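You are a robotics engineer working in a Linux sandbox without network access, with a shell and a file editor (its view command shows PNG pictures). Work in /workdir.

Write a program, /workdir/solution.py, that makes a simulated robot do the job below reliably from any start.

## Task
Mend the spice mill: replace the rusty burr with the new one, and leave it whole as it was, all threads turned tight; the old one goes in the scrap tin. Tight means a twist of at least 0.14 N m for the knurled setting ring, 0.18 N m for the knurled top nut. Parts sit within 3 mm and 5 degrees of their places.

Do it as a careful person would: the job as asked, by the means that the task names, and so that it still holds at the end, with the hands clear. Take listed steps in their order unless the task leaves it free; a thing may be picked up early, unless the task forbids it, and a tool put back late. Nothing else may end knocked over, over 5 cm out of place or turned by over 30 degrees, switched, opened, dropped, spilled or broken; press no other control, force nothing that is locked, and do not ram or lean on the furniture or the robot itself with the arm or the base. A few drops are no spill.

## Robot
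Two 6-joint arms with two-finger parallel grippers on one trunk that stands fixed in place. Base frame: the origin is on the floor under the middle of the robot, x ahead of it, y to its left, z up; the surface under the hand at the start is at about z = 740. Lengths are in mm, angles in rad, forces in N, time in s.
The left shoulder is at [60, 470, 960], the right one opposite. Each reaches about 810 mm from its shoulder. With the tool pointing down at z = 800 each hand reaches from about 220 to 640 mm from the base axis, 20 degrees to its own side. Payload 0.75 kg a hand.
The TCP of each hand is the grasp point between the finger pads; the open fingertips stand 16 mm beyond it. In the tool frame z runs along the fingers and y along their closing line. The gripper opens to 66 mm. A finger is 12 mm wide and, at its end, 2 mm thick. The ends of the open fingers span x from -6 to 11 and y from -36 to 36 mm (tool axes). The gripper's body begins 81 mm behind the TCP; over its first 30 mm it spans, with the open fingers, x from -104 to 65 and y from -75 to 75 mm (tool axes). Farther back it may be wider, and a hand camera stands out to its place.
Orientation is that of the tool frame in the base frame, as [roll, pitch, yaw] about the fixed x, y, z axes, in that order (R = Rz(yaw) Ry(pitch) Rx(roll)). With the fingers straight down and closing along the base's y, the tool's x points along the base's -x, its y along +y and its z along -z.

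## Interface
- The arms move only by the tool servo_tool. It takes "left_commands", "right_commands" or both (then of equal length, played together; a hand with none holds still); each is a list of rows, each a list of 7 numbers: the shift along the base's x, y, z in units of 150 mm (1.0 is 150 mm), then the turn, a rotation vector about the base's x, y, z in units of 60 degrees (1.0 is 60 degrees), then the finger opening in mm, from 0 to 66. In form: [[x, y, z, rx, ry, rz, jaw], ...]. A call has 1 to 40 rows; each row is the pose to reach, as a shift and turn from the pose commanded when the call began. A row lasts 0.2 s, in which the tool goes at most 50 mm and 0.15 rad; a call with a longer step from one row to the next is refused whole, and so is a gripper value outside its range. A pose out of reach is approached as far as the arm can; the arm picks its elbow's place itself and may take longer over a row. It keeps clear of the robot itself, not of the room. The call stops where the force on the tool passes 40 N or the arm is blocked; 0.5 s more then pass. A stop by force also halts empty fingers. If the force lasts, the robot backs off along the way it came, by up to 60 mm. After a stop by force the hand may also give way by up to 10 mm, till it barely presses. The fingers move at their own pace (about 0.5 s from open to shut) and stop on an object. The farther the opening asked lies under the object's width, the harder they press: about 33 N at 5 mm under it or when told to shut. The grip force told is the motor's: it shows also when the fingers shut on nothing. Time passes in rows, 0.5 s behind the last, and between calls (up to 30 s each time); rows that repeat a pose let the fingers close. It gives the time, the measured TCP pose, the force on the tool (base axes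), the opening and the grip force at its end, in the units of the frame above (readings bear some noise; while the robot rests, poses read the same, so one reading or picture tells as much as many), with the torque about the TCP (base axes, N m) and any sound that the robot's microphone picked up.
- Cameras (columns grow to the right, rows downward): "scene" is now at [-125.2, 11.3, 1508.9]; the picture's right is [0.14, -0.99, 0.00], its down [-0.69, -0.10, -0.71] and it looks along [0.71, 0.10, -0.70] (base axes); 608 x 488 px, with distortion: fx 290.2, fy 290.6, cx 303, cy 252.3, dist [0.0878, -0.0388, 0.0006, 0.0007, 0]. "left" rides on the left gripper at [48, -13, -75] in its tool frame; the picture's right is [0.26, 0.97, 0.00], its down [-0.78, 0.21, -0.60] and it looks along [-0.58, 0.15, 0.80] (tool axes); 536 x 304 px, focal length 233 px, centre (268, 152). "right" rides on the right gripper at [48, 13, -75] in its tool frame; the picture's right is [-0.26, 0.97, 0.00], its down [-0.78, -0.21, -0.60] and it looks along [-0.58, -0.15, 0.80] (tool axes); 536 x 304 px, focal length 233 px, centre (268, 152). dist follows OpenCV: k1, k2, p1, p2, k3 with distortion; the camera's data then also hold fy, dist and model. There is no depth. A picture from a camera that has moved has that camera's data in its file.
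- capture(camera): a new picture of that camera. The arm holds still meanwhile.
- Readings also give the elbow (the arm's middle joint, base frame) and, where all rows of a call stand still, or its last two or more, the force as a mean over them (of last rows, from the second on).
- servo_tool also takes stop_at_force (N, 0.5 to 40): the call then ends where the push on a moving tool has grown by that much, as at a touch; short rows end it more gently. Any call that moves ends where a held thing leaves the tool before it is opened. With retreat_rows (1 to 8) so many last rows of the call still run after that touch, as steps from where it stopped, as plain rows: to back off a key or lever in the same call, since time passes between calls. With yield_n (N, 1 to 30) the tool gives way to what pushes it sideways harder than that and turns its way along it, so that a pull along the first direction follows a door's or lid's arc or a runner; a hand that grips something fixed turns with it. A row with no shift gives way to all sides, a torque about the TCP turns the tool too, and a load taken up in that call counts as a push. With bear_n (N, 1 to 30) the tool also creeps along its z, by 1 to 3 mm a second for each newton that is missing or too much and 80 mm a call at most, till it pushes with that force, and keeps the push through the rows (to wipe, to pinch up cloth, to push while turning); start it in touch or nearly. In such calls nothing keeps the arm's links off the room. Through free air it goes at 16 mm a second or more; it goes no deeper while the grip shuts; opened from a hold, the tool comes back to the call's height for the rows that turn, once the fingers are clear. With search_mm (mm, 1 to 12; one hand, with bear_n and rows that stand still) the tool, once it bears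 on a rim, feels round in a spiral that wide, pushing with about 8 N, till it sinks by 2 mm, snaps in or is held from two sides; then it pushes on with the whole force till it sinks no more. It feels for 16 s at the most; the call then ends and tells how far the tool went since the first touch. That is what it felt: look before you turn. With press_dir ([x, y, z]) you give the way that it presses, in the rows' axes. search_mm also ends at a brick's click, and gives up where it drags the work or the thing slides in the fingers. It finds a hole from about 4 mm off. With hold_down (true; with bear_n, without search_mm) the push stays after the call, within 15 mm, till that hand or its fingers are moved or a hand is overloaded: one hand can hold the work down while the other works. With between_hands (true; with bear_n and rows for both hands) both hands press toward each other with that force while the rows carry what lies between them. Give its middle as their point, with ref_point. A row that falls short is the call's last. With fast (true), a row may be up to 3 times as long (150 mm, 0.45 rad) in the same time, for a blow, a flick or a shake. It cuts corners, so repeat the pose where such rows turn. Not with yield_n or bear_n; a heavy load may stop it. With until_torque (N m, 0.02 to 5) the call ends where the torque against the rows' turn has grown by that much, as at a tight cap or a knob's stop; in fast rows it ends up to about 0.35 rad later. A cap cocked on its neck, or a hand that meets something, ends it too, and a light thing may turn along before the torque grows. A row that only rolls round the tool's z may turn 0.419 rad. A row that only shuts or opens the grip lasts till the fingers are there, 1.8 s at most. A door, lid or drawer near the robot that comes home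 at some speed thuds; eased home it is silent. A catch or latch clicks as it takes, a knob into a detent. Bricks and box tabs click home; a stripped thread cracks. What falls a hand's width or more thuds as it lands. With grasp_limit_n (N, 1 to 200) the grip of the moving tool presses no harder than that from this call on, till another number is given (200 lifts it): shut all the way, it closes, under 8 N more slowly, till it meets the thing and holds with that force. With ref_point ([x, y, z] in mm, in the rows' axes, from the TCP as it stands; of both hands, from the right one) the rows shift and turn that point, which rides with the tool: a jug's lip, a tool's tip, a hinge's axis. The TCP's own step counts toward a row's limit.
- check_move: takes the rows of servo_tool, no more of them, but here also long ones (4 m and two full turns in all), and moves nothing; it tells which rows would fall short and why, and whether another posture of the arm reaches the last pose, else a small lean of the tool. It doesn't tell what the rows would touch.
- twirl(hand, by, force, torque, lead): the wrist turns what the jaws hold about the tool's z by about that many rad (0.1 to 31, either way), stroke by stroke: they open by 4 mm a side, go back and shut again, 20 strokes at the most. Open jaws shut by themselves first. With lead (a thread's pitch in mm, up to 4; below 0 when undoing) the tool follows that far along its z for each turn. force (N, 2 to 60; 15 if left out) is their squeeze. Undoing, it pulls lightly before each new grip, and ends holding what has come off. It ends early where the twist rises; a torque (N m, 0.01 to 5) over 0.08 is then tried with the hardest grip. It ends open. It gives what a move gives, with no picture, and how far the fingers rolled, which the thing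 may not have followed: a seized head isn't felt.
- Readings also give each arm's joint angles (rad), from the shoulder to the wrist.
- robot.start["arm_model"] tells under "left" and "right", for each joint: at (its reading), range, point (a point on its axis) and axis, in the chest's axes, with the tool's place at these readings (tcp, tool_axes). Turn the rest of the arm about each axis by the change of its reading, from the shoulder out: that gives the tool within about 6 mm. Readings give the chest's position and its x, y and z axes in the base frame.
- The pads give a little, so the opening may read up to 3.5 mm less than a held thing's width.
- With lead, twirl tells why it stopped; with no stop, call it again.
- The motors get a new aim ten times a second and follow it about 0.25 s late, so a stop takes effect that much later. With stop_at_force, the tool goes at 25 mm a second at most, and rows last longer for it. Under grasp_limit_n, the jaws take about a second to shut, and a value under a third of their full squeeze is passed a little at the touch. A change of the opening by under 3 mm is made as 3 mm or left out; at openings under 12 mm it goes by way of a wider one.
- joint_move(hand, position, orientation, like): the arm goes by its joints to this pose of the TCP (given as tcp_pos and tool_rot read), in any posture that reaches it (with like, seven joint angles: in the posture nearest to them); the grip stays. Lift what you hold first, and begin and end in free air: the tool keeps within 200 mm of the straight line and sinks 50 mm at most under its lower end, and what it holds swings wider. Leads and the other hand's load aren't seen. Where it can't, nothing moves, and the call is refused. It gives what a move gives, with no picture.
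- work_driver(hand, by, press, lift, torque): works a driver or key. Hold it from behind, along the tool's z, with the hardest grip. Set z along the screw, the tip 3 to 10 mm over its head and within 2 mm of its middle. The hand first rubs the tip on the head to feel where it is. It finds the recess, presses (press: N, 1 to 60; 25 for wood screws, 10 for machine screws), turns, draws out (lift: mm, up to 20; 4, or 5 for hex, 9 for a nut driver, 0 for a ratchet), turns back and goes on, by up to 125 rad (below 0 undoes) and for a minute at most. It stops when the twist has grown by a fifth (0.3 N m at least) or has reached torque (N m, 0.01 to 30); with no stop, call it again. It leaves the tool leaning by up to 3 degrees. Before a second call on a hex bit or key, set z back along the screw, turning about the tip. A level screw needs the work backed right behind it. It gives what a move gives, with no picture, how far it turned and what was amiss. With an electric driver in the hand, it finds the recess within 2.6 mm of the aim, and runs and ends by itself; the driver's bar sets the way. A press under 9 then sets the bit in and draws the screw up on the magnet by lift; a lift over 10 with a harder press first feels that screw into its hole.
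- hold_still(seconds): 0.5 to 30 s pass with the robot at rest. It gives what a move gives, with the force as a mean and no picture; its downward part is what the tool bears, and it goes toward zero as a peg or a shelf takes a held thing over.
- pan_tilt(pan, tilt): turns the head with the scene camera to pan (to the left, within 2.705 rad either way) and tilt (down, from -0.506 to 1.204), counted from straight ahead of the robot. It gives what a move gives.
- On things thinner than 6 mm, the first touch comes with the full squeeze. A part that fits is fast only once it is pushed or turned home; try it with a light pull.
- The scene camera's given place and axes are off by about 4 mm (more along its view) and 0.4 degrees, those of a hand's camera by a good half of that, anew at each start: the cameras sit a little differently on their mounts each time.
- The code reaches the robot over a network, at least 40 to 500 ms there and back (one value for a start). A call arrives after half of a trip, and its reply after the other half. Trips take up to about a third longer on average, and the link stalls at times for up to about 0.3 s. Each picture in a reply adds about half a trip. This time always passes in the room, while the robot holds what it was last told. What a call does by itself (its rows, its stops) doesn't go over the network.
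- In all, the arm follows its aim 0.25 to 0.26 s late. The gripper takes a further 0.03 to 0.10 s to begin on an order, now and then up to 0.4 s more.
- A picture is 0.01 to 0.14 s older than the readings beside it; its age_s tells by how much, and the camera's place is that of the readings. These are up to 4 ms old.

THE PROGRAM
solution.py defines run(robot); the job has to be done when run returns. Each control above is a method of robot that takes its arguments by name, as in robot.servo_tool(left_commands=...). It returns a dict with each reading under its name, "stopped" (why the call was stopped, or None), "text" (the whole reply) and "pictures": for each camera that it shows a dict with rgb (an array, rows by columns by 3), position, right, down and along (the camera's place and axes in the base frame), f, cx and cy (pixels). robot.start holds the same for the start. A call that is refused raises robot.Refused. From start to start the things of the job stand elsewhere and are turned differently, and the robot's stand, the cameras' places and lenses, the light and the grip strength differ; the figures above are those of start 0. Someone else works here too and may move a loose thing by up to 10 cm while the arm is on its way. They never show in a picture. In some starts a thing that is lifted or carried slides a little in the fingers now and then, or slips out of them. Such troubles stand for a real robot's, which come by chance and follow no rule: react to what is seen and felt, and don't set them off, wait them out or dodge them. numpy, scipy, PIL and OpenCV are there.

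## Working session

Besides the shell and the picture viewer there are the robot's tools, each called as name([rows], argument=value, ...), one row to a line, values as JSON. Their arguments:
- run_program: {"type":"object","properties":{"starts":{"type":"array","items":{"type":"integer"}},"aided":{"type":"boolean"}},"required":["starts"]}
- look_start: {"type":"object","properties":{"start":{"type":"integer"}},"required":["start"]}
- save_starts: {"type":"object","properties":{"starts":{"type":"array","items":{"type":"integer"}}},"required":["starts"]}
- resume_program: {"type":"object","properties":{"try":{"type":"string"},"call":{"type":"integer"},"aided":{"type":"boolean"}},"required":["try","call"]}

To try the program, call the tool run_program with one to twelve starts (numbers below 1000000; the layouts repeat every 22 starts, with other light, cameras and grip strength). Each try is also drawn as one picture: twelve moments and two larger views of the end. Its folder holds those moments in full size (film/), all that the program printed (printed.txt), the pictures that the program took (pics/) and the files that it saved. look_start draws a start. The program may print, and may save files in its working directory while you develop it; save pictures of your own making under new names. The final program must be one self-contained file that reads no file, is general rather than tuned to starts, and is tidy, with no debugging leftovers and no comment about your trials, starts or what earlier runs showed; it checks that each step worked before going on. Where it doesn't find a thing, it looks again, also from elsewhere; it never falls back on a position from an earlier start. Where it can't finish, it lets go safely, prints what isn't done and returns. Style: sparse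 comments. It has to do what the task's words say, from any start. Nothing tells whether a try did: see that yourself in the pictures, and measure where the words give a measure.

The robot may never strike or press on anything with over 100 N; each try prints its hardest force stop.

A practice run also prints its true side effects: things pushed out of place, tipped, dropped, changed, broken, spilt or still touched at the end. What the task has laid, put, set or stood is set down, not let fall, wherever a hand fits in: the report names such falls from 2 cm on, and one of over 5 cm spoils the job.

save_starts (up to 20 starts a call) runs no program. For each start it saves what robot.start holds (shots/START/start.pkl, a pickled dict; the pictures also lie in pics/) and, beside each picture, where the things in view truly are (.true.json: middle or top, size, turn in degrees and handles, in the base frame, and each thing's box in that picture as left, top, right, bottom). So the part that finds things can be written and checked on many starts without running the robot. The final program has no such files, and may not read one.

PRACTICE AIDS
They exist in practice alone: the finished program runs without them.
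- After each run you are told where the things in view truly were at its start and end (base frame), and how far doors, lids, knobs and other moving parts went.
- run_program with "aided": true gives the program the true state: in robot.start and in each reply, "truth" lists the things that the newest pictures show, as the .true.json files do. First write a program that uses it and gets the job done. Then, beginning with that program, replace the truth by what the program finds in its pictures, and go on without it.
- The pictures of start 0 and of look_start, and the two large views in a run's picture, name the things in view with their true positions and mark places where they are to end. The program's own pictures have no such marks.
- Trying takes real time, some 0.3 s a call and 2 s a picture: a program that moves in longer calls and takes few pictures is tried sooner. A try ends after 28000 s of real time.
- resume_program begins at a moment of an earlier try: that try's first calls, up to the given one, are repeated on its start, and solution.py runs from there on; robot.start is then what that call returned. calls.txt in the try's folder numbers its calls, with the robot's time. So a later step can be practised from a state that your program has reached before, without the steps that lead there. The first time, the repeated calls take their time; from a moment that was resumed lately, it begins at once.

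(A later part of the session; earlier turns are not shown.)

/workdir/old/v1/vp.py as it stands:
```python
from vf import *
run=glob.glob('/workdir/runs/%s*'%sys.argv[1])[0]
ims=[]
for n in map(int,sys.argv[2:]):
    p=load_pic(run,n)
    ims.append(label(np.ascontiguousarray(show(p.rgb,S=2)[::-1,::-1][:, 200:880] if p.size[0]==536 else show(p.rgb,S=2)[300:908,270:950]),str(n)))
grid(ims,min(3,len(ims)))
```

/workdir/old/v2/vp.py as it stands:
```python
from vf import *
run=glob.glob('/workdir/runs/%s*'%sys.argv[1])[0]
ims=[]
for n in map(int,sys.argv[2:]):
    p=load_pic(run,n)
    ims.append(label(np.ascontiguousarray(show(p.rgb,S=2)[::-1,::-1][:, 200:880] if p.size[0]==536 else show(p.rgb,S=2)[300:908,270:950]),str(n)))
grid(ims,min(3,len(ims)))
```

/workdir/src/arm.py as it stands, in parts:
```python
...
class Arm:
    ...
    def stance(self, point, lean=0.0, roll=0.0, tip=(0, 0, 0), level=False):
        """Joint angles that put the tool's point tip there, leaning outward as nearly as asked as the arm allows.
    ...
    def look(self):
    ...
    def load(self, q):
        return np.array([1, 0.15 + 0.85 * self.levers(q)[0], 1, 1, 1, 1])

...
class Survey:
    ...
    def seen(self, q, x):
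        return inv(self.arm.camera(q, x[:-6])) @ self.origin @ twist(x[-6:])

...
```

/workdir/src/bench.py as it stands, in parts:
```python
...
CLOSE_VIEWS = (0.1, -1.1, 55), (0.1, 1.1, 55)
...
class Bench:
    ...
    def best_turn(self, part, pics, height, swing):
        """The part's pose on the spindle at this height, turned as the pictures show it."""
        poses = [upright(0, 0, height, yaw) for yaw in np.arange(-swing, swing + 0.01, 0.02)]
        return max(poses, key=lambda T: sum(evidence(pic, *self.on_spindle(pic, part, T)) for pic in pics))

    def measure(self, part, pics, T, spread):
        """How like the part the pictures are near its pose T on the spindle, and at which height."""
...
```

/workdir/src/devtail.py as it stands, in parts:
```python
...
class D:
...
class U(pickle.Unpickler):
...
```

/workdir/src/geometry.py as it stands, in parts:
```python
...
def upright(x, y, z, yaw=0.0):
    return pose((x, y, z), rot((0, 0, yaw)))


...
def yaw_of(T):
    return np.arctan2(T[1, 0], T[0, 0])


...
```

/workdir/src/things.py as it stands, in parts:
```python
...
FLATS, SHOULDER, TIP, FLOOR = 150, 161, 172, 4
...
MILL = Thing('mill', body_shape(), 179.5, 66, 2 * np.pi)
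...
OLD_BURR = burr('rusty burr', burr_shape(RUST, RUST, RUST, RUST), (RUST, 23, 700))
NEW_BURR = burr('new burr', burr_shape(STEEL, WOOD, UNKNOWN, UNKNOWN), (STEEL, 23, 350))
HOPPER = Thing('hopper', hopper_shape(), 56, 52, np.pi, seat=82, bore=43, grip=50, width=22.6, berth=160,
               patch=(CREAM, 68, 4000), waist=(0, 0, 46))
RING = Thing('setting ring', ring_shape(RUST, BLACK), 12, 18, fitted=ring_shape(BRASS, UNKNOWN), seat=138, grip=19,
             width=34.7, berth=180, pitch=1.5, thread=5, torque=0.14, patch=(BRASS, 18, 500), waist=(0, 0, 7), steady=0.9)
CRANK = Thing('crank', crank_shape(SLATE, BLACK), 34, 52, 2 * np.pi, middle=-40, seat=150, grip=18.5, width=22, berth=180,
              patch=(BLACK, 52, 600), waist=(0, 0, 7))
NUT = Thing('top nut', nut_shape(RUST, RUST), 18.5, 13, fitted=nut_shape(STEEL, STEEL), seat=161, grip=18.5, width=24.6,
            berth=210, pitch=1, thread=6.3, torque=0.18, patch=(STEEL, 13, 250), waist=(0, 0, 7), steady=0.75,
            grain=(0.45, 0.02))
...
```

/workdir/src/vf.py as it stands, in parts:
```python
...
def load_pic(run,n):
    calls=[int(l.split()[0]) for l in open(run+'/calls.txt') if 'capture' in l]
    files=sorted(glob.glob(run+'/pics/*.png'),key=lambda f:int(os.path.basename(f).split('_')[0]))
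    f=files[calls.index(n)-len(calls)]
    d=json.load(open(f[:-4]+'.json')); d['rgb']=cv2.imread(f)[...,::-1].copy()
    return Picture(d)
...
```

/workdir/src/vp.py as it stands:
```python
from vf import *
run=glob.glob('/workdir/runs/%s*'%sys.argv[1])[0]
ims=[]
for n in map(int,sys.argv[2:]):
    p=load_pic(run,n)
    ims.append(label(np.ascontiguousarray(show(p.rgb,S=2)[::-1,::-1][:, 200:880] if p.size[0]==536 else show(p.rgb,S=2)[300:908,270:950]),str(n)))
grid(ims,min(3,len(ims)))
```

View /workdir/runs/053_start201/film.png

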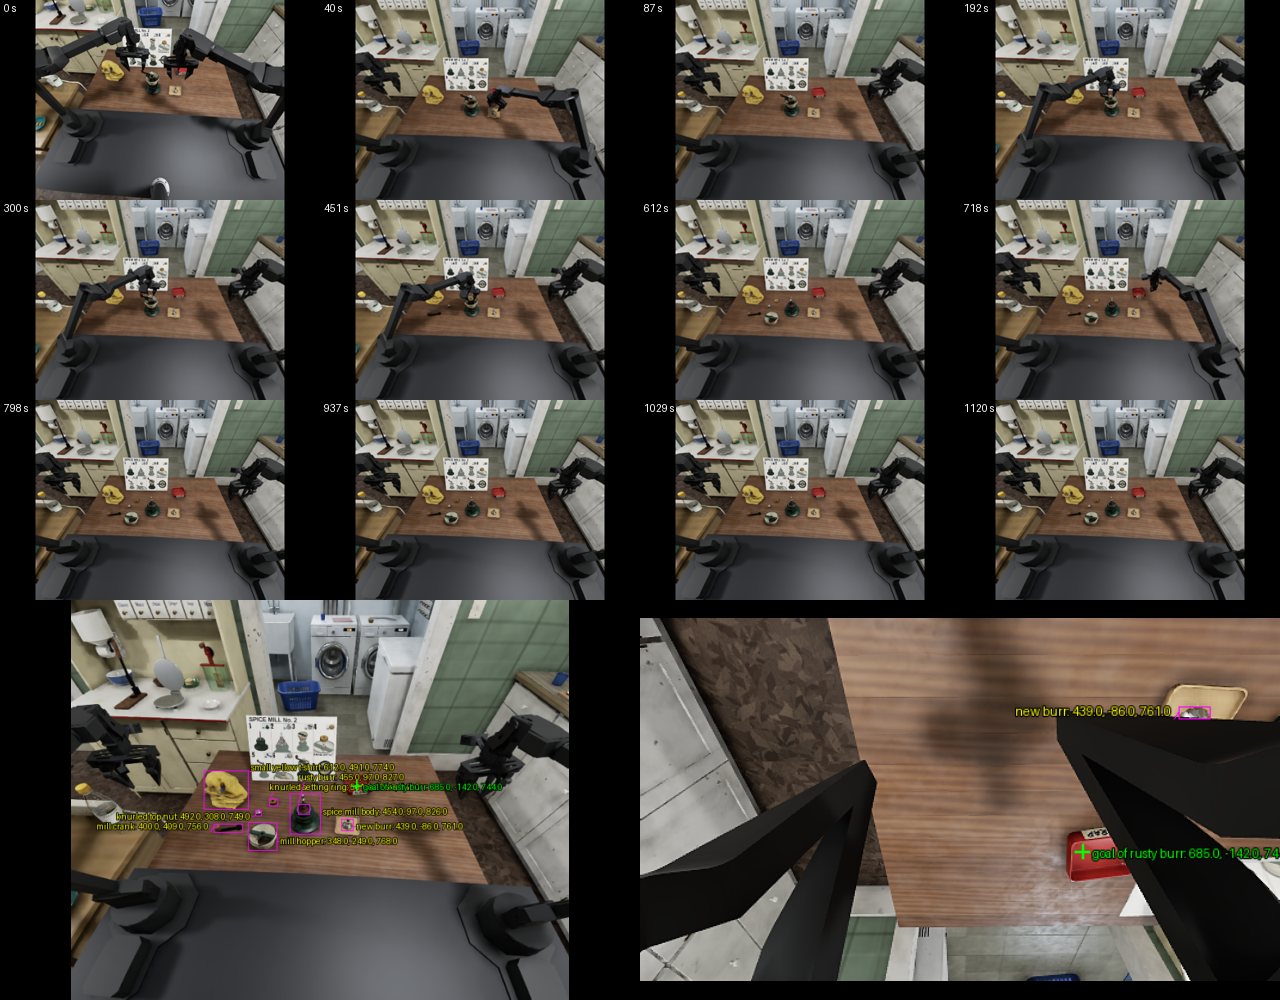

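```bash
cd /workdir/src; cat vf.py; python vp.py 053_start201 328 331 339 352 355 362; cat devtail.py; cat _q3.py
```

```text
import sys,os
from devkit import *
def load_pic(run,n):
    calls=[int(l.split()[0]) for l in open(run+'/calls.txt') if 'capture' in l]
    files=sorted(glob.glob(run+'/pics/*.png'),key=lambda f:int(os.path.basename(f).split('_')[0]))
    f=files[calls.index(n)-len(calls)]
    d=json.load(open(f[:-4]+'.json')); d['rgb']=cv2.imread(f)[...,::-1].copy()
    return Picture(d)
def shp(b,x):
    s=Shape(); s.bands,s.boxes=b,x; return s
if __name__=='__main__':
    run=glob.glob('/workdir/runs/%s*'%sys.argv[1])[0]; lo,hi=int(sys.argv[2]),int(sys.argv[3]); half=int(sys.argv[4]) if len(sys.argv)>4 else 100
    ims=[]
    for n,cam,fit,model,others in pickle.load(open(run+'/fits.pkl','rb')):
        if not lo<=n<=hi: continue
        pic=load_pic(run,n); model=[(shp(b,x),at) for b,x,at in model]; others=[(shp(b,x),at) for b,x,at in others]
        if fit:
            uv=outline(pic,model,fit[0],others)[1]
            ims.append(label(crop(pic,[uv],uv.mean(0) if len(uv) else pic.centre,half,max(1,int(round(200/half))),flip=False),'%d %.2f'%(n,fit[1])))
        else: ims.append(label(crop(pic,[],pic.centre,half,max(1,int(round(200/half))),flip=False),'%d none'%n))
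    grid(ims,min(4,len(ims)))
# ---------------- dev tail ----------------
import pickle, time, io, traceback, os, sys
np.set_printoptions(precision=2, suppress=True, linewidth=200)
RESUME = None
LOUD = ('PRINT', 'FOUND', 'ERROR')
_print = print
STOP = None
THINGS = {t.name: t for t in list(globals().values()) if isinstance(t, Thing)}
def nm(t): return t.name + '*' * t.family.index(t)
TRUE = {'mill': 'spice mill body', 'tray': 'spare part tray', 'scrap tin': 'scrap tin', 'rusty burr': 'rusty burr', 'new burr': 'new burr',
        'hopper': 'mill hopper', 'setting ring': 'knurled setting ring', 'crank': 'mill crank', 'top nut': 'knurled top nut'}
class D:
    n = 0; truth = {}; fits = []; log = None; job = None; t0 = time.time(); depth = 0
def say(*a):
    line = ' '.join(map(str, ('#%d %.0fs' % (D.n, D.job.link.last['time'] if D.job else 0), *a)))
    print(line, file=D.out, flush=True); print('  *', line, file=D.log)
    if any(k in line for k in LOUD): _print(line[:200])
def tr(thing):
    t = D.truth.get(TRUE.get(thing.name))
    if not t: return ''
    n, t = t
    c = t.get('centre') or t.get('top')
    return 'TRUE#%d %s foot %s yaw %s tilt %s' % (n, c[:2], t.get('foot_top_z', [0])[0], t['yaw'], t.get('tilt'))
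def fmt(T): return '[%.1f %.1f %.1f] yaw %.1f tilt %.1f' % (*T[:3, 3], np.degrees(yaw_of(T)), np.degrees(tilt_of(T)))
CLASSES = {c.__name__: c for c in list(globals().values()) if isinstance(c, type) and c.__module__ == Thing.__module__}
class P(pickle.Pickler):
    def persistent_id(s, o):
        if isinstance(o, Thing): return ('thing', o.name, o.family.index(o))
        if isinstance(o, type) and o.__name__ in CLASSES and CLASSES[o.__name__] is o: return ('class', o.__name__)
        if o is getattr(D, 'robot', D): return ('robot', '')
class U(pickle.Unpickler):
    def persistent_load(s, k): return {'thing': k[0] == 'thing' and THINGS[k[1]].family[k[2]], 'class': CLASSES.get(k[1]), 'robot': getattr(D, 'robot', None)}[k[0]]
def snap(tag):
    last = D.job.link.last
    D.job.link.last = {k: v for k, v in last.items() if k != 'pictures'}
    for a in D.job.link.arms: getattr(a, 'reply', {}).pop('pictures', None)
    done, D.job.done = D.job.done, [i for i, s in enumerate(D.job.steps()) if s in D.job.done]
    with open('snap_%04d_%s.pkl' % (D.n, tag), 'wb') as f: P(f).dump((D.n, D.job))
    D.job.done = done
    D.job.link.last = last
def wrap_method(cls, name, after=None, before=None):
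    if not hasattr(cls, name): return
    inner = getattr(cls, name)
    def outer(self, *a, **k):
        if before: before(self, *a, **k)
        r = inner(self, *a, **k)
        if after: after(self, r, *a, **k)
        return r
    setattr(cls, name, outer)
def after_call(self, r, name, **kw):
    D.n += 1
    for t in r.get('truth', []) if name == 'capture' else []: D.truth[t['name']] = (D.n, t)
    L = self.last
    rows = kw.get('left_commands') or kw.get('right_commands') or []
    side = 'right' if 'right_commands' in kw or kw.get('hand') == 'right' or kw.get('camera') == 'right' else 'left'
    arm = [a for a in self.arms if a.side == side]
    opts = {k: v for k, v in kw.items() if 'commands' not in k and k not in ('position', 'orientation', 'like')}
    extra = [l for l in r['text'].split('\n') if l and name != 'capture' and not any(l.startswith(k) for k in ('time', 'left_', 'right_', 'chest', 'head pan', 'left joints allow', 'right joints allow'))]
    if arm:
        a = arm[0]
        print(D.n, '%.1f' % L['time'], name[:5], side[0], len(rows), opts or '', 'p', a.tool[:3, 3].round(1), 'j6 %.2f' % a.q[5], 'F', a.reading('ft_force'), 'Tz', a.reading('torque')[2], 'o', a.reading('opening'), *extra, file=D.log, flush=True)
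    for l in extra:
        if any(k in l.lower() for k in ('sound', 'left the tool', 'thud', 'crack', 'blocked', 'force on', 'reach')): say('>', l[:200])
wrap_method(Link, 'call', after_call)
def after_look(self, pic): pic.n = D.n
wrap_method(Arm, 'look', after_look)
_refine = refine
def after_scene(self, r, thing): say('scene', thing.name, fmt(self.places[thing]), tr(thing))
wrap_method(Bench, 'scene_search', after_scene)
wrap_method(Bench, 'search', lambda self, r, thing: say('FOUND search', nm(self.as_it_lies(thing)), fmt(self.places[self.as_it_lies(thing)]), tr(thing)))
def yaws():
    y = lambda k: D.truth.get(TRUE[k], (0, {'yaw': np.nan}))[1]['yaw']
    return 'rel ' + ' '.join('%s %.0f' % (k[-5:], (y(k) - y('mill') + 180) % 360 - 180) for k in ('hopper', 'setting ring', 'crank', 'top nut') if THINGS[k] in D.job.mounted)
wrap_method(Bench, 'locate', lambda self, r, arm, thing, *a, **k: say('located', thing.name, fmt(self.places[thing]), tr(thing), yaws() if thing is MILL else ''))
_best = best_fit
def best_fit(pic, model, T, spread, radius, swing, others=(), *a, **k):
    t0 = time.process_time(); fit = _best(pic, model, T, spread, radius, swing, others, *a, **k)
    D.fits.append((D.n, pic.camera, None if not fit else (fit.pose, fit.likeness), [(s.bands, s.boxes, at) for s, at in model], [(s.bands, s.boxes, at) for s, at in others]))
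    print('    fit', 'r %.0f swing %.2f cpu %.1f' % (radius, swing, time.process_time() - t0), fit and ('like %.2f score %.2f' % (fit.likeness, fit.score), fmt(pic.camera @ fit.pose)), file=D.log, flush=True)
    D.fit = fit
    return fit
def after_sight(self, r, survey, thing, pic):
    if survey.arm.held and r: say('held sight', thing.name, 'like %.2f' % D.fit.likeness, fmt(survey.place))
    if not r: say('NOT sighted', thing.name, D.fit and 'like %.2f' % D.fit.likeness)
    print('    sight', r, 'misfit %.1f' % survey.misfit, file=D.log)
wrap_method(Bench, 'sight', after_sight)
def before_grip(self, arm, pic, *a, **k):
    D.grip = arm.grip.copy(); tones, pic.tones = pic.tones, None
    self.pic = pic; snap('grip'); del self.pic; pic.tones = tones
wrap_method(Bench, 'check_grip', lambda self, r, arm, *a, **k: say('grip', arm.held and arm.held.name, 'shift', arm.grip[:3, 3] - D.grip[:3, 3], 'turn', np.degrees(gap(D.grip, arm.grip)[3:]), 'now', fmt(arm.tool @ arm.grip), arm.held and tr(arm.held)), before_grip)
wrap_method(Bench, 'measure', lambda self, r, part, *a, **k: say('measure', part.name, 'like %.2f height %.1f' % tuple(r), tr(part)))
wrap_method(Job, 'set_down', None, lambda self, arm, place, roll: say('spot', arm.held.name, fmt(place)))
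wrap_method(Bench, 'inspect', lambda self, r: say('inspected', fmt(self.places[MILL]), ' '.join('%s %.1f' % (p.name, np.degrees(yaw_of(T))) for p, T in self.mounted.items() if p.period), 'match %.2f' % D.match, tr(MILL), yaws()))
class CV:
    def __getattr__(s, k): return getattr(_cv2, k)
    def minMaxLoc(s, m): r = _cv2.minMaxLoc(m); D.match = r[1]; return r
_cv2, cv2 = cv2, CV()
wrap_method(Bench, 'recognise', lambda self, r, thing, place: say('recognise', '%.2f' % r[0], nm(r[2]), 'hint', place[:2, 3].round(), fmt(r[1]), tr(thing)))
wrap_method(Job, 'carry', None, lambda self, arm, thing, *r: say('FOUND shift', arm.side, nm(thing), 'take', r[0][:3, 3].round(), r[0][:3, 2], 'side %.2f' % r[0][2, 1], 'put', r[1][:3, 3].round(), r[1][:3, 2], 'tilt %.0f' % np.degrees(tilt_of(r[1] @ inv(r[0]) @ self.places[thing] @ thing.at))))
wrap_method(Job, 'shut_on', lambda self, r, arm, part, place, goal: print('    shut miss', gap(arm.tool, arm.forward(goal))[:3], file=D.log))
wrap_method(Job, 'slide_down', lambda self, r, part: say('slid down', part.name, 'height error %.1f' % (self.height(self.left) - part.seat - part.thread), 'F', self.left.reading('ft_force')))
wrap_method(Job, 'feel', lambda self, r: say('feel', r, 'height %.1f' % self.height(self.left)), lambda self: say('blocked at %.1f' % self.height(self.left)))
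wrap_method(Job, 'screw_down', lambda self, r, part: say('screwed', part.name, 'left %.1f' % (self.mounted[part][2, 3] - part.seat)))
wrap_method(Job, 'find', lambda self, r, part: part in self.mounted and say('FOUND', part.name, 'on mill', tr(part)), None)
def print(*a, **k):
    if k or not D.job: return _print(*a, **k)
    say('PRINT', *a)
    if sys.exc_info()[0]: traceback.print_exc(file=D.log)
    if len(D.job.link.last) and 'Trying' in a[0]: snap('fail%02d' % D.step)
wrap_method(Job, 'tighten', lambda self, r, *a: say('tighten', self.left.held.name, r > self.left.held.torque + 0.04, a, '%.3f' % r))
wrap_method(Job, 'comes_loose', lambda self, r, *a: say('loose', r))
def before_learn(self, tip, z): D.e = self.errors.copy(); say('touch', self.side, 'error %.1f' % (apply(self.tool, tip)[2] - z), 'F', self.reading('ft_force'), 'lag %.1f' % (self.tool[2, 3] - self.forward(self.aim - SAG * self.load(self.q))[2, 3]))
wrap_method(Arm, 'learn_height', lambda self, r, tip, z: say('   mount', self.errors[12:15], 'was', D.e[12:15]), before_learn)
D.moves = []
def before_send(self, aims, *a, **k): D.before = (self.q.copy(), self.aim.copy(), SAG)
def after_send(self, r, aims, jaw=None, **k):
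    D.moves.append(dict(n=D.n, side=self.side, q0=D.before[0], aim0=D.before[1], sag=D.before[2], aims=np.array(aims), q=self.q.copy(), load=self.load(self.q), by=sys._getframe(2).f_code.co_name,
                        free=sys._getframe(2).f_locals.get('free'), qr=self.reading('joint angles')[JOINTS] * self.signs, read=self.read, t=self.link.last['time'], text=self.link.last['text'], held=self.held and self.held.name, opts=k, F=self.reading('ft_force'), jaw=jaw))
wrap_method(Arm, 'send', after_send, before_send)
_attempt = Job.attempt
def attempt(self, step, name):
    if D.refail: step, D.refail = (self.recover,), False
    if step in self.steps():
        D.step = i = list(self.steps()).index(step)
        if STOP is not None and i >= STOP: raise SystemExit
        snap('step%02d' % i)
        say('== step', i, name, 'wall %.0f' % (time.time() - D.t0))
    return _attempt(self, step, name)
Job.attempt = attempt
def run(robot):
    D.robot, D.log, D.out, D.refail = robot, open('log.txt', 'w'), open('out.txt', 'w'), False
    try:
        if RESUME:
            D.n, D.job = U(open(RESUME, 'rb')).load(); D.step = int(RESUME[-6:-4]); D.refail = 'fail' in RESUME
            D.job.lost = [e[1] if isinstance(e, tuple) else e for e in D.job.lost]
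            D.job.done = {s for i, s in enumerate(D.job.steps()) if i in D.job.done}
        else:
            D.job = Job(robot)
        D.job.work()
    except SystemExit:
        pass
    except Exception:
        traceback.print_exc(file=D.out); say('ERROR', traceback.format_exc().strip().split('\n')[-1])
    say('end, wall %.0f' % (time.time() - D.t0))
    pickle.dump(D.fits, open('fits.pkl', 'wb')); pickle.dump(D.moves, open('moves.pkl', 'wb'))
import sys,types
sys.path.insert(0,'/workdir/src')
from vf import load_pic
import build
ns=types.ModuleType('sol'); sys.modules['sol']=ns
exec(compile(build.source()+'\n\n'+open('/workdir/src/devtail.py').read(),'sol','exec'),ns.__dict__)
globals().update({k:v for k,v in ns.__dict__.items() if not k.startswith('__') and k!='print'})
def load_job(run,snap,scene):
    D.log=D.out=open('/dev/null','w')
    n,job=U(open(f'/workdir/runs/{run}/{snap}','rb')).load(); D.job=job
    pic=load_pic('/workdir/runs/'+run,scene); pic.__class__=Picture
    job.link.capture=lambda c:pic; job.link.call=lambda *a,**k:None
    return job
if __name__=='__main__':
    job=load_job('046_start36','snap_0536_fail08.pkl',526)
    thing=job.as_it_lies(OLD_BURR)
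    for t,T in job.places.items(): print(nm(t),fmt(T))
    for arm in job.link.arms:
        takes=list(job.takes(arm,thing)); print(arm.side,len(takes),[(round(c,2),T[:3,2].round(2)) for c,T in takes])
        spots=job.free_spots(OLD_BURR,[arm,job.right],room_wanted=120)
        print([(s[:2,3].round(),job.handy(job.right,OLD_BURR,s)) for s in spots])Traceback (most recent call last):
  File "/workdir/src/vp.py", line 5, in <module>
    p=load_pic(run,n)
  File "/workdir/src/vf.py", line 6, in load_pic
    f=files[calls.index(n)-len(calls)]
            ~~~~~~~~~~~^^^
ValueError: 328 is not in list
```

```bash
cd /workdir/src; python vp.py 053_start201 295 299 312 315 321 324
```

```text
(no output)
```

View /workdir/src/tmp/m.png

```text
The path /workdir/src/tmp/m.png does not exist. Please provide a valid path.
```

```bash
ls -la /workdir/tmp/m.png /workdir/src/tmp/m.png
```

```text
-rw-r--r-- 1 agent agent 3329263 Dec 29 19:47 /workdir/tmp/m.png
ls: cannot access '/workdir/src/tmp/m.png': No such file or directory
```

View /workdir/tmp/m.png

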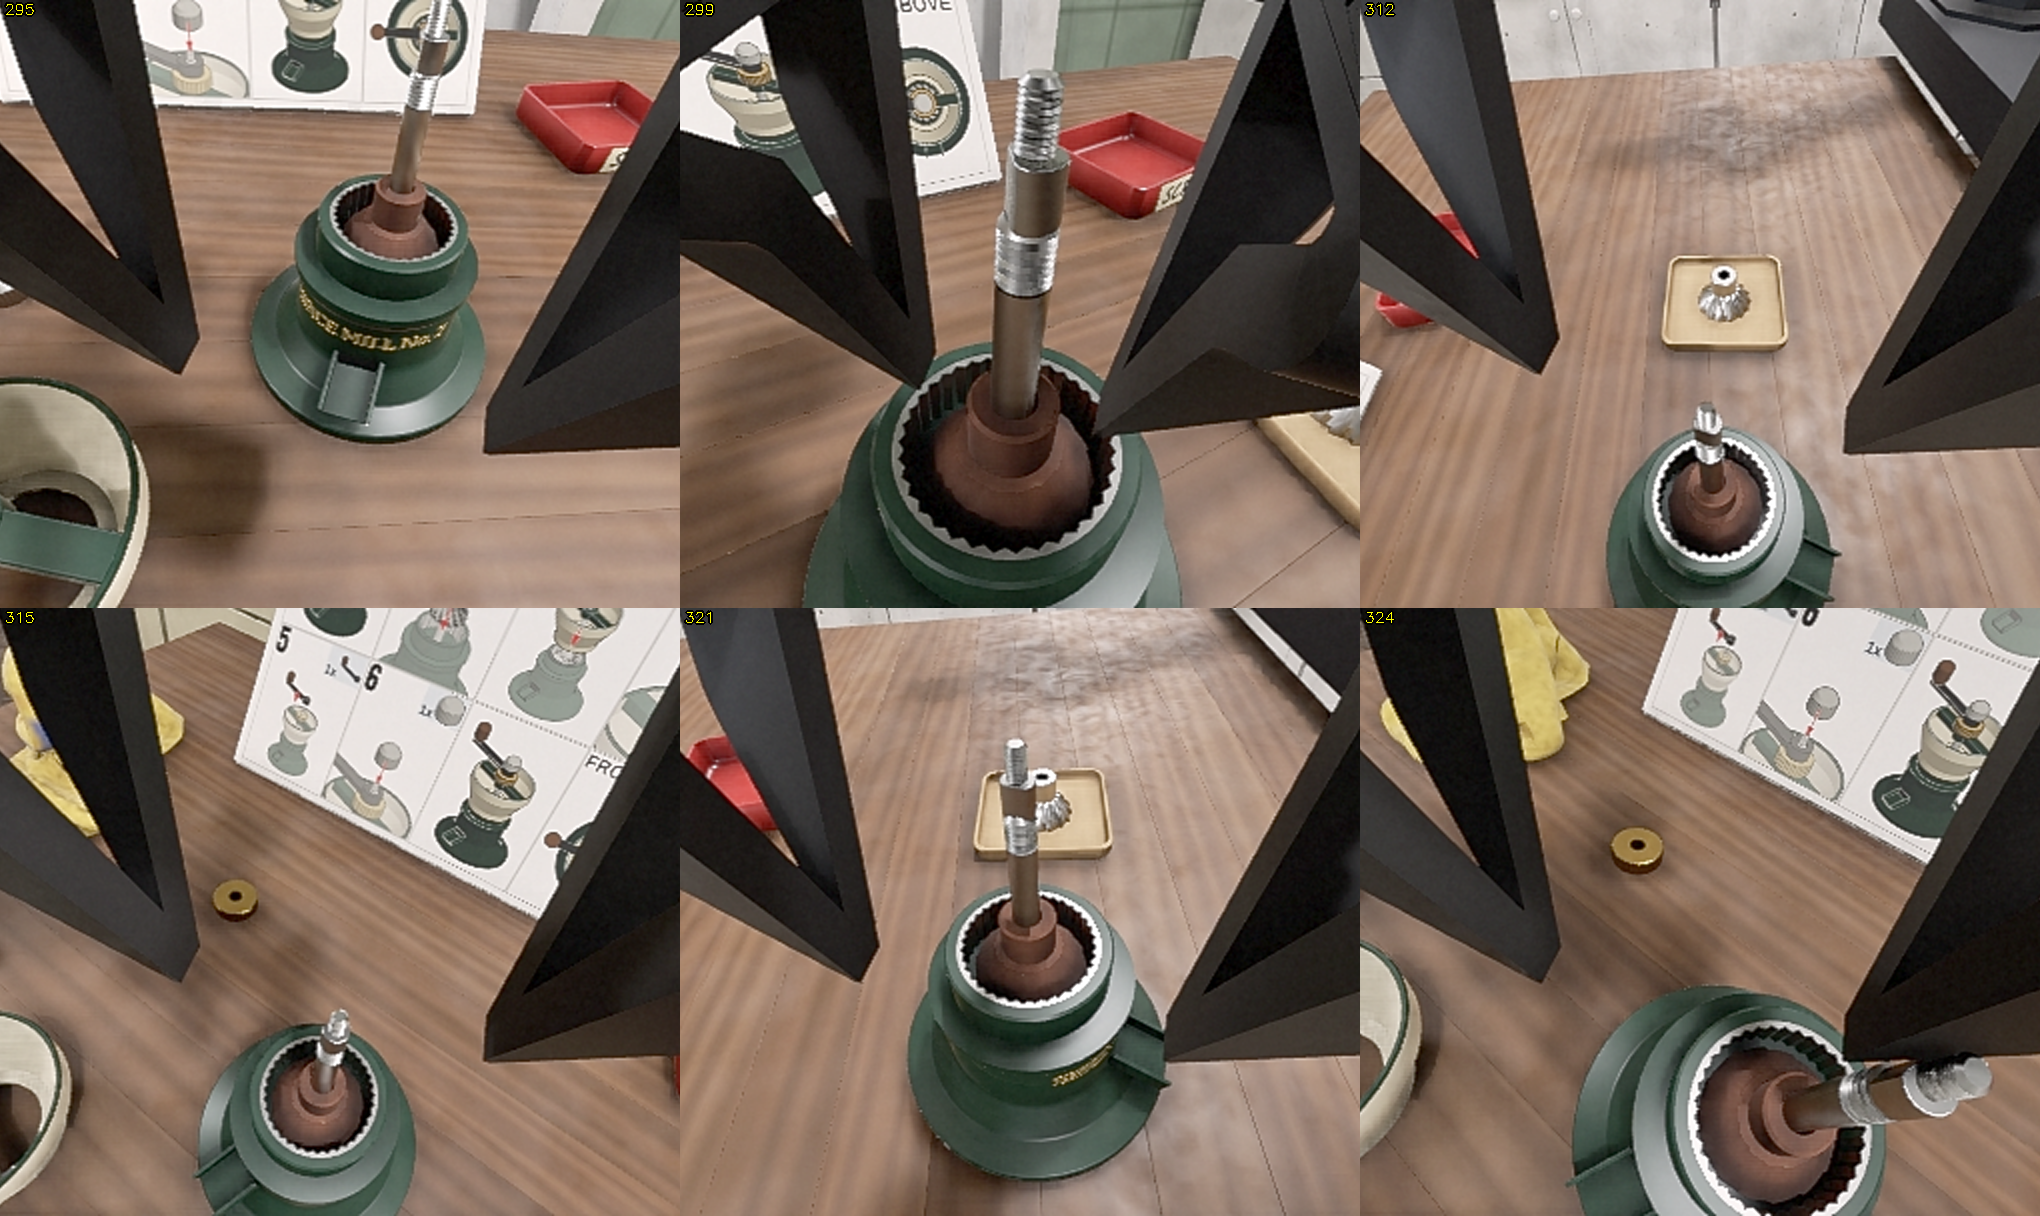

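```bash
cd /workdir/src; ls ../runs/051_start66 | tr '\n' ' '; grep -n "located mill\|== step" ../runs/051_start66/out.txt | cut -c1-110 | head -70
```

```text
calls.txt film film.png fits.pkl log.txt moves.pkl out.txt pics printed.txt snap_0000_step00.pkl snap_0008_step01.pkl snap_0040_step02.pkl snap_0078_step03.pkl snap_0157_grip.pkl snap_0163_step04.pkl snap_0189_grip.pkl snap_0195_step05.pkl snap_0245_grip.pkl snap_0250_step06.pkl snap_0274_grip.pkl snap_0279_step07.pkl snap_0302_grip.pkl snap_0307_step08.pkl snap_0331_grip.pkl snap_0339_step09.pkl snap_0356_grip.pkl snap_0373_step10.pkl snap_0387_grip.pkl snap_0411_step11.pkl snap_0426_grip.pkl snap_0447_step12.pkl snap_0457_step13.pkl snap_0472_grip.pkl snap_0525_step14.pkl snap_0541_grip.pkl snap_0559_step15.pkl snap_0572_fail15.pkl snap_0600_grip.pkl snap_0678_step16.pkl solution.py 1:#0 0s == step 0 find the mill and the tin wall 0
4:#8 19s == step 1 find the new burr wall 36
10:#40 78s == step 2 measure the mill wall 106
11:#60 128s located mill [512.1 245.7 740.0] yaw -152.7 tilt 0.0 TRUE#60 [511.0, 243.0] foot 740.0 yaw -152.0 
14:#74 151s located mill [512.1 245.7 740.0] yaw -152.4 tilt 0.0 TRUE#74 [511.0, 243.0] foot 740.0 yaw -152.0 
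15:#78 158s == step 3 take off the top nut wall 227
16:#84 166s located mill [512.1 245.7 740.0] yaw -152.4 tilt 0.0 TRUE#84 [511.0, 243.0] foot 740.0 yaw -152.0 
22:#163 330s == step 4 take off the crank wall 508
23:#170 342s located mill [512.0 246.0 740.0] yaw -150.2 tilt 0.0 TRUE#170 [511.0, 243.0] foot 740.0 yaw -152.
28:#195 386s == step 5 take off the setting ring wall 580
29:#202 398s located mill [511.9 246.3 740.0] yaw -152.4 tilt 0.0 TRUE#202 [511.0, 243.0] foot 740.0 yaw -152.
35:#250 501s == step 6 take off the hopper wall 745
36:#257 512s located mill [511.7 245.9 740.0] yaw -151.9 tilt 0.0 TRUE#257 [511.0, 243.0] foot 740.0 yaw -152.
41:#279 550s == step 7 take off the rusty burr wall 806
42:#286 561s located mill [511.9 246.3 740.0] yaw -153.1 tilt 0.0 TRUE#286 [511.0, 243.0] foot 740.0 yaw -152.
47:#307 596s == step 8 put the rusty burr in the scrap tin wall 860
55:#339 651s == step 9 fetch the new burr wall 929
61:#369 701s located mill [512.1 246.7 740.0] yaw -152.9 tilt 0.0 TRUE#369 [511.0, 243.0] foot 740.0 yaw -152.
63:#373 707s == step 10 fit the new burr wall 994
68:#407 762s located mill [512.3 246.6 740.0] yaw -153.2 tilt 0.0 TRUE#407 [511.0, 243.0] foot 740.0 yaw -152.
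70:#411 768s == step 11 fit the hopper wall 1071
77:#443 824s located mill [512.7 246.3 740.0] yaw -154.1 tilt 0.0 TRUE#443 [511.0, 243.0] foot 740.0 yaw -152.
80:#447 833s == step 12 set the hopper straight wall 1160
81:#453 842s located mill [512.6 246.4 740.0] yaw -152.8 tilt 0.0 TRUE#453 [511.0, 243.0] foot 740.0 yaw -152.
83:#457 851s == step 13 fit the setting ring wall 1180
93:#521 976s located mill [512.6 246.7 740.0] yaw -152.2 tilt 0.0 TRUE#521 [511.0, 243.0] foot 740.0 yaw -152.
96:#525 986s == step 14 fit the crank wall 1397
101:#555 1034s located mill [512.5 246.6 740.0] yaw -152.1 tilt 0.0 TRUE#555 [511.0, 243.0] foot 740.0 yaw -15
103:#559 1044s == step 15 fit the top nut wall 1468
107:#572 1065s == step 15 fit the top nut wall 1489
117:#674 1266s located mill [511.8 245.2 740.0] yaw -156.2 tilt 0.0 TRUE#674 [511.0, 243.0] foot 740.0 yaw -15
120:#678 1278s == step 16 set the crank straight wall 1851
121:#684 1287s located mill [511.6 245.4 740.0] yaw -151.9 tilt 0.0 TRUE#684 [511.0, 243.0] foot 740.0 yaw -15
126:#744 1387s located mill [511.8 245.0 740.0] yaw -149.7 tilt 0.0 TRUE#744 [511.0, 243.0] foot 740.0 yaw -15
```

```bash
cd /workdir/src; cat > _s1.py <<'E'
from _q3 import *
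import glob,re,pickle as pk
D.log=D.out=open('/dev/null','w')
def cases():
    for run in sorted(glob.glob('/workdir/runs/049_*')+glob.glob('/workdir/runs/051_*')):
        lines=open(run+'/out.txt').read().split('\n')
        caps=[int(l.split()[0]) for l in open(run+'/calls.txt') if 'capture' in l]
        step=None; seen={}
        for l in lines:
            m=re.match(r'#(\d+) \d+s == step (\d+)',l)
            if m: step,n0=int(m[2]),int(m[1])
            m=re.match(r'#(\d+) \d+s located mill',l)
            if m and step in (3,4,5,6,7,9,10) and step not in seen: seen[step]=(n0,int(m[1]))
        for step,(n0,n) in seen.items():
            yield run,step,n0,[c for c in caps if c<=n][-2:]
def setup(run,step,n0,ns):
    n,job=U(open(f'{run}/snap_{n0:04d}_step{step:02d}.pkl','rb')).load(); D.job=job
    arm=job.left; pics=[]
    job.link.last['left_opening']=66.0; arm.held=None
    for n,(lean,roll,far) in zip(ns,CLOSE_VIEWS):
        pic=load_pic(run,n); pic.__class__=Picture
        arm.q=arm.stance(job.places[MILL][:3,3]+(0,0,MILL.height),lean,roll,(12-0.48*far,0,far))
        job.link.capture=lambda c:pic
        pics.append(arm.look())
    if step==10: job.mounted[NEW_BURR]=upright(0,0,70)
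    return job,pics
ON={3:NUT,4:CRANK,5:RING,6:HOPPER,7:OLD_BURR,10:NEW_BURR}
OFF={4:[NUT],5:[CRANK],6:[RING],7:[HOPPER],9:[OLD_BURR,NEW_BURR]}
def trials():
    for c in cases():
        job,pics=setup(*c); step=c[1]; base=dict(job.mounted)
        for part,there in [(ON.get(step),1)]+[(p,0) for p in OFF.get(step,[])]:
            if part is None: continue
            job.mounted={p:T for p,T in base.items() if p is not part}
            yield c,job,pics,part,there
if __name__=='__main__':
    res={}
    for c,job,pics,part,there in trials():
        heights = [h for h in (FLATS - part.bore, SHOULDER - part.bore) if h > part.seat + part.thread]
        poses = [job.best_turn(part, pics, h, part.period / 2 if part is not CRANK else 0.3) for h in heights + [part.seat + part.thread]]
        out=[(*job.measure(part, pics, T, (0.5, 0.5, 4, 0.05, 0.05, 0.1)), yaw_of(T)) for T in poses]
        res.setdefault((part.name,there),[]).append(max(out)[:2])
    for k,v in sorted(res.items()):
        sys.stdout.write('%s %s\n'%(k,' '.join('%.2f@%.0f'%x for x in sorted(v))))
E
time python _s1.py
```

```text
Traceback (most recent call last):
  File "/workdir/src/_s1.py", line 38, in <module>
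    for c,job,pics,part,there in trials():
                                 ~~~~~~^^
  File "/workdir/src/_s1.py", line 31, in trials
    job,pics=setup(*c); step=c[1]; base=dict(job.mounted)
             ~~~~~^^^^
  File "/workdir/src/_s1.py", line 17, in setup
    n,job=U(open(f'{run}/snap_{n0:04d}_step{step:02d}.pkl','rb')).load(); D.job=job
          ~~~~~~~~~~~~~~~~~~~~~~~~~~~~~~~~~~~~~~~~~~~~~~~~~~~~~~~~~~~~^^
  File "sol", line 1849, in persistent_load
KeyError: 'spot for handing over'

real	0m0.489s
user	0m0.578s
sys	0m0.068s
```

```bash
cd /workdir/src; sed -i "s/^D.log=D.out=open('\/dev\/null','w')$/D.log=D.out=open('\/dev\/null','w'); THINGS['spot for handing over']=HANDOVER/" _s1.py; time python _s1.py
```

```text
Traceback (most recent call last):
  File "/workdir/src/_s1.py", line 38, in <module>
    for c,job,pics,part,there in trials():
                                 ~~~~~~^^
  File "/workdir/src/_s1.py", line 31, in trials
    job,pics=setup(*c); step=c[1]; base=dict(job.mounted)
             ~~~~~^^^^
  File "/workdir/src/_s1.py", line 17, in setup
    n,job=U(open(f'{run}/snap_{n0:04d}_step{step:02d}.pkl','rb')).load(); D.job=job
            ~~~~^^^^^^^^^^^^^^^^^^^^^^^^^^^^^^^^^^^^^^^^^^^^^^^^
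FileNotFoundError: [Errno 2] No such file or directory: '/workdir/runs/049_start56/snap_0433_step10.pkl'

real	1m30.607s
user	1m28.999s
sys	0m0.175s
```

```bash
cd /workdir/src; python - <<'E'
t=open('_s1.py').read()
t=t.replace("            yield run,step,n0,","            if glob.glob(f'{run}/snap_{n0:04d}_step{step:02d}.pkl'): yield run,step,n0,")
t=t.replace("for run in sorted(glob.glob('/workdir/runs/049_*')+glob.glob('/workdir/runs/051_*')):","for run in sorted(glob.glob('/workdir/runs/049_*')+glob.glob('/workdir/runs/051_*'))[SEL]:")
t=t.replace("def cases():","SEL=slice(int(os.environ.get('A',0)),None,int(os.environ.get('B',1)))\ndef cases():")
open('_s1.py','w').write(t)
E
(A=0 B=4 timeout 550 python _s1.py > ../tmp/a.txt 2>&1 &  A=1 B=4 timeout 550 python _s1.py > ../tmp/b.txt 2>&1; wait); cat ../tmp/a.txt ../tmp/b.txt
```

```text
('crank', 0) -0.01@164 0.01@163 0.01@162 0.03@162 0.04@162 0.04@162
('crank', 1) 0.69@153 0.69@153 0.71@154 0.71@154 0.72@152 0.77@154
('hopper', 0) -0.01@115 -0.00@85 -0.00@81 -0.00@117 0.01@118 0.02@83
('hopper', 1) 0.70@82 0.75@82 0.75@83 0.76@84 0.76@83 0.83@83
('new burr', 0) 0.00@70 0.00@70 0.00@70 0.00@70 0.00@70 0.01@149
('new burr', 1) 0.00@70 0.00@70 0.00@70 0.00@70 0.02@148 0.03@148
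('rusty burr', 0) 0.01@150 0.01@161 0.01@72 0.05@72 0.08@76 0.08@68
('rusty burr', 1) 0.28@71 0.30@71 0.62@70 0.64@70 0.65@69 0.70@69
('setting ring', 0) -0.00@160 0.01@166 0.01@160 0.03@146 0.06@148 0.06@147
('setting ring', 1) 0.56@141 0.59@138 0.66@138 0.66@139 0.67@139 0.68@137
('top nut', 0) 0.00@167 0.00@167 0.01@171 0.08@172 0.10@172 0.16@173
('top nut', 1) 0.21@164 0.23@164 0.24@164 0.25@165 0.46@167 0.49@165
('crank', 0) -0.02@163 0.02@164 0.02@162 0.05@156 0.06@163 0.10@163
('crank', 1) 0.61@154 0.67@152 0.69@152 0.72@152 0.74@153 0.74@153
('hopper', 0) -0.02@116 -0.01@116 -0.01@116 -0.01@124 -0.00@116 0.00@119
('hopper', 1) 0.70@82 0.73@83 0.76@83 0.77@83 0.79@83 0.83@82
('new burr', 0) 0.00@70 0.01@150 0.03@148 0.03@149 0.05@151
('new burr', 1) 0.00@70 0.00@70 0.01@148 0.01@152 0.04@150 0.06@150
('rusty burr', 0) 0.03@74 0.04@71 0.04@70 0.04@74 0.08@69
('rusty burr', 1) 0.54@71 0.57@69 0.62@68 0.68@68 0.75@69 0.83@70
('setting ring', 0) 0.00@148 0.01@145 0.03@143 0.04@144 0.05@151 0.09@143
('setting ring', 1) 0.55@139 0.58@138 0.60@140 0.61@139 0.69@139 0.70@139
('top nut', 0) -0.06@168 -0.01@167 0.00@167 0.00@167 0.02@168 0.10@172
('top nut', 1) 0.12@169 0.21@164 0.23@164 0.24@165 0.44@165 0.47@167
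```

```bash
cd /workdir/src; cat _slips.py | head -30; grep -h "left the fingers\|has slid" ../runs/0[345]*/printed.txt | grep -o "Trying.*" | sort | uniq -c | sort -rn; ls -d ../runs/0[345]* | wc -l
```

```text
import glob,re,sys
for d in sorted(glob.glob('/workdir/runs/0[1-9][0-9]_start*')):
    if int(d.split('/')[-1][:3])<int(sys.argv[1]): continue
    try: L=[l for l in open(d+'/log.txt')]
    except: continue
    calls=[(i,l) for i,l in enumerate(L) if re.match(r'\d+ ',l)]
    for k,(i,l) in enumerate(calls):
        if 'left the tool' in l:
            f=lambda l: re.sub(r'\s+',' ',l).replace('[ ','[')
            g=lambda l: (re.search(r'^\d+ [\d.]+',l).group(0), re.search(r' [lr] (\d+)',l).group(1), re.search(r'p \[[^\]]*\]',f(l)).group(0))
            # find grip call
            j=k-1
            op=lambda l: float(re.search(r' o ([\d.]+)',l).group(1))
            side=l.split()[3]
            prev=[c for c in calls[:k] if c[1].split()[3]==side and 'servo' in c[1]]
            w=op(prev[-1][1]); j=len(prev)-1
            while j>0 and abs(op(prev[j-1][1])-w)<3: j-=1
            nxt=[x for x in L[i:i+80] if 'FOUND' in x or 'hand search' in x]
            print(d.split('/')[-1], 'grip',g(prev[j][1]), 'last',g(prev[-1][1])[2], 'slip',g(l), re.search(r'row (\d+)',l).group(0), 'thud' if 'thud' in l else '', re.sub(r'.*(search|FOUND)','',nxt[0].strip()).replace(' 740.0','')[:100] if nxt else '')
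      6 Trying to fit the crank: the crank left the fingers.
      5 Trying to fetch the new burr: the new burr left the fingers.
      4 Trying to take off the top nut: the top nut left the fingers.
      4 Trying to fit the top nut: the top nut left the fingers.
      4 Trying to fit the new burr: the new burr left the fingers.
      3 Trying to take off the rusty burr: the rusty burr left the fingers.
      3 Trying to put the rusty burr in the scrap tin: the rusty burr left the fingers.
      2 Trying to set the crank straight: the top nut left the fingers.
      2 Trying to fit the setting ring: the setting ring left the fingers.
      1 Trying to take off the setting ring: the setting ring left the fingers.
      1 Trying to take off the hopper: the hopper left the fingers.
      1 Trying to take off the crank: the crank left the fingers.
88
```

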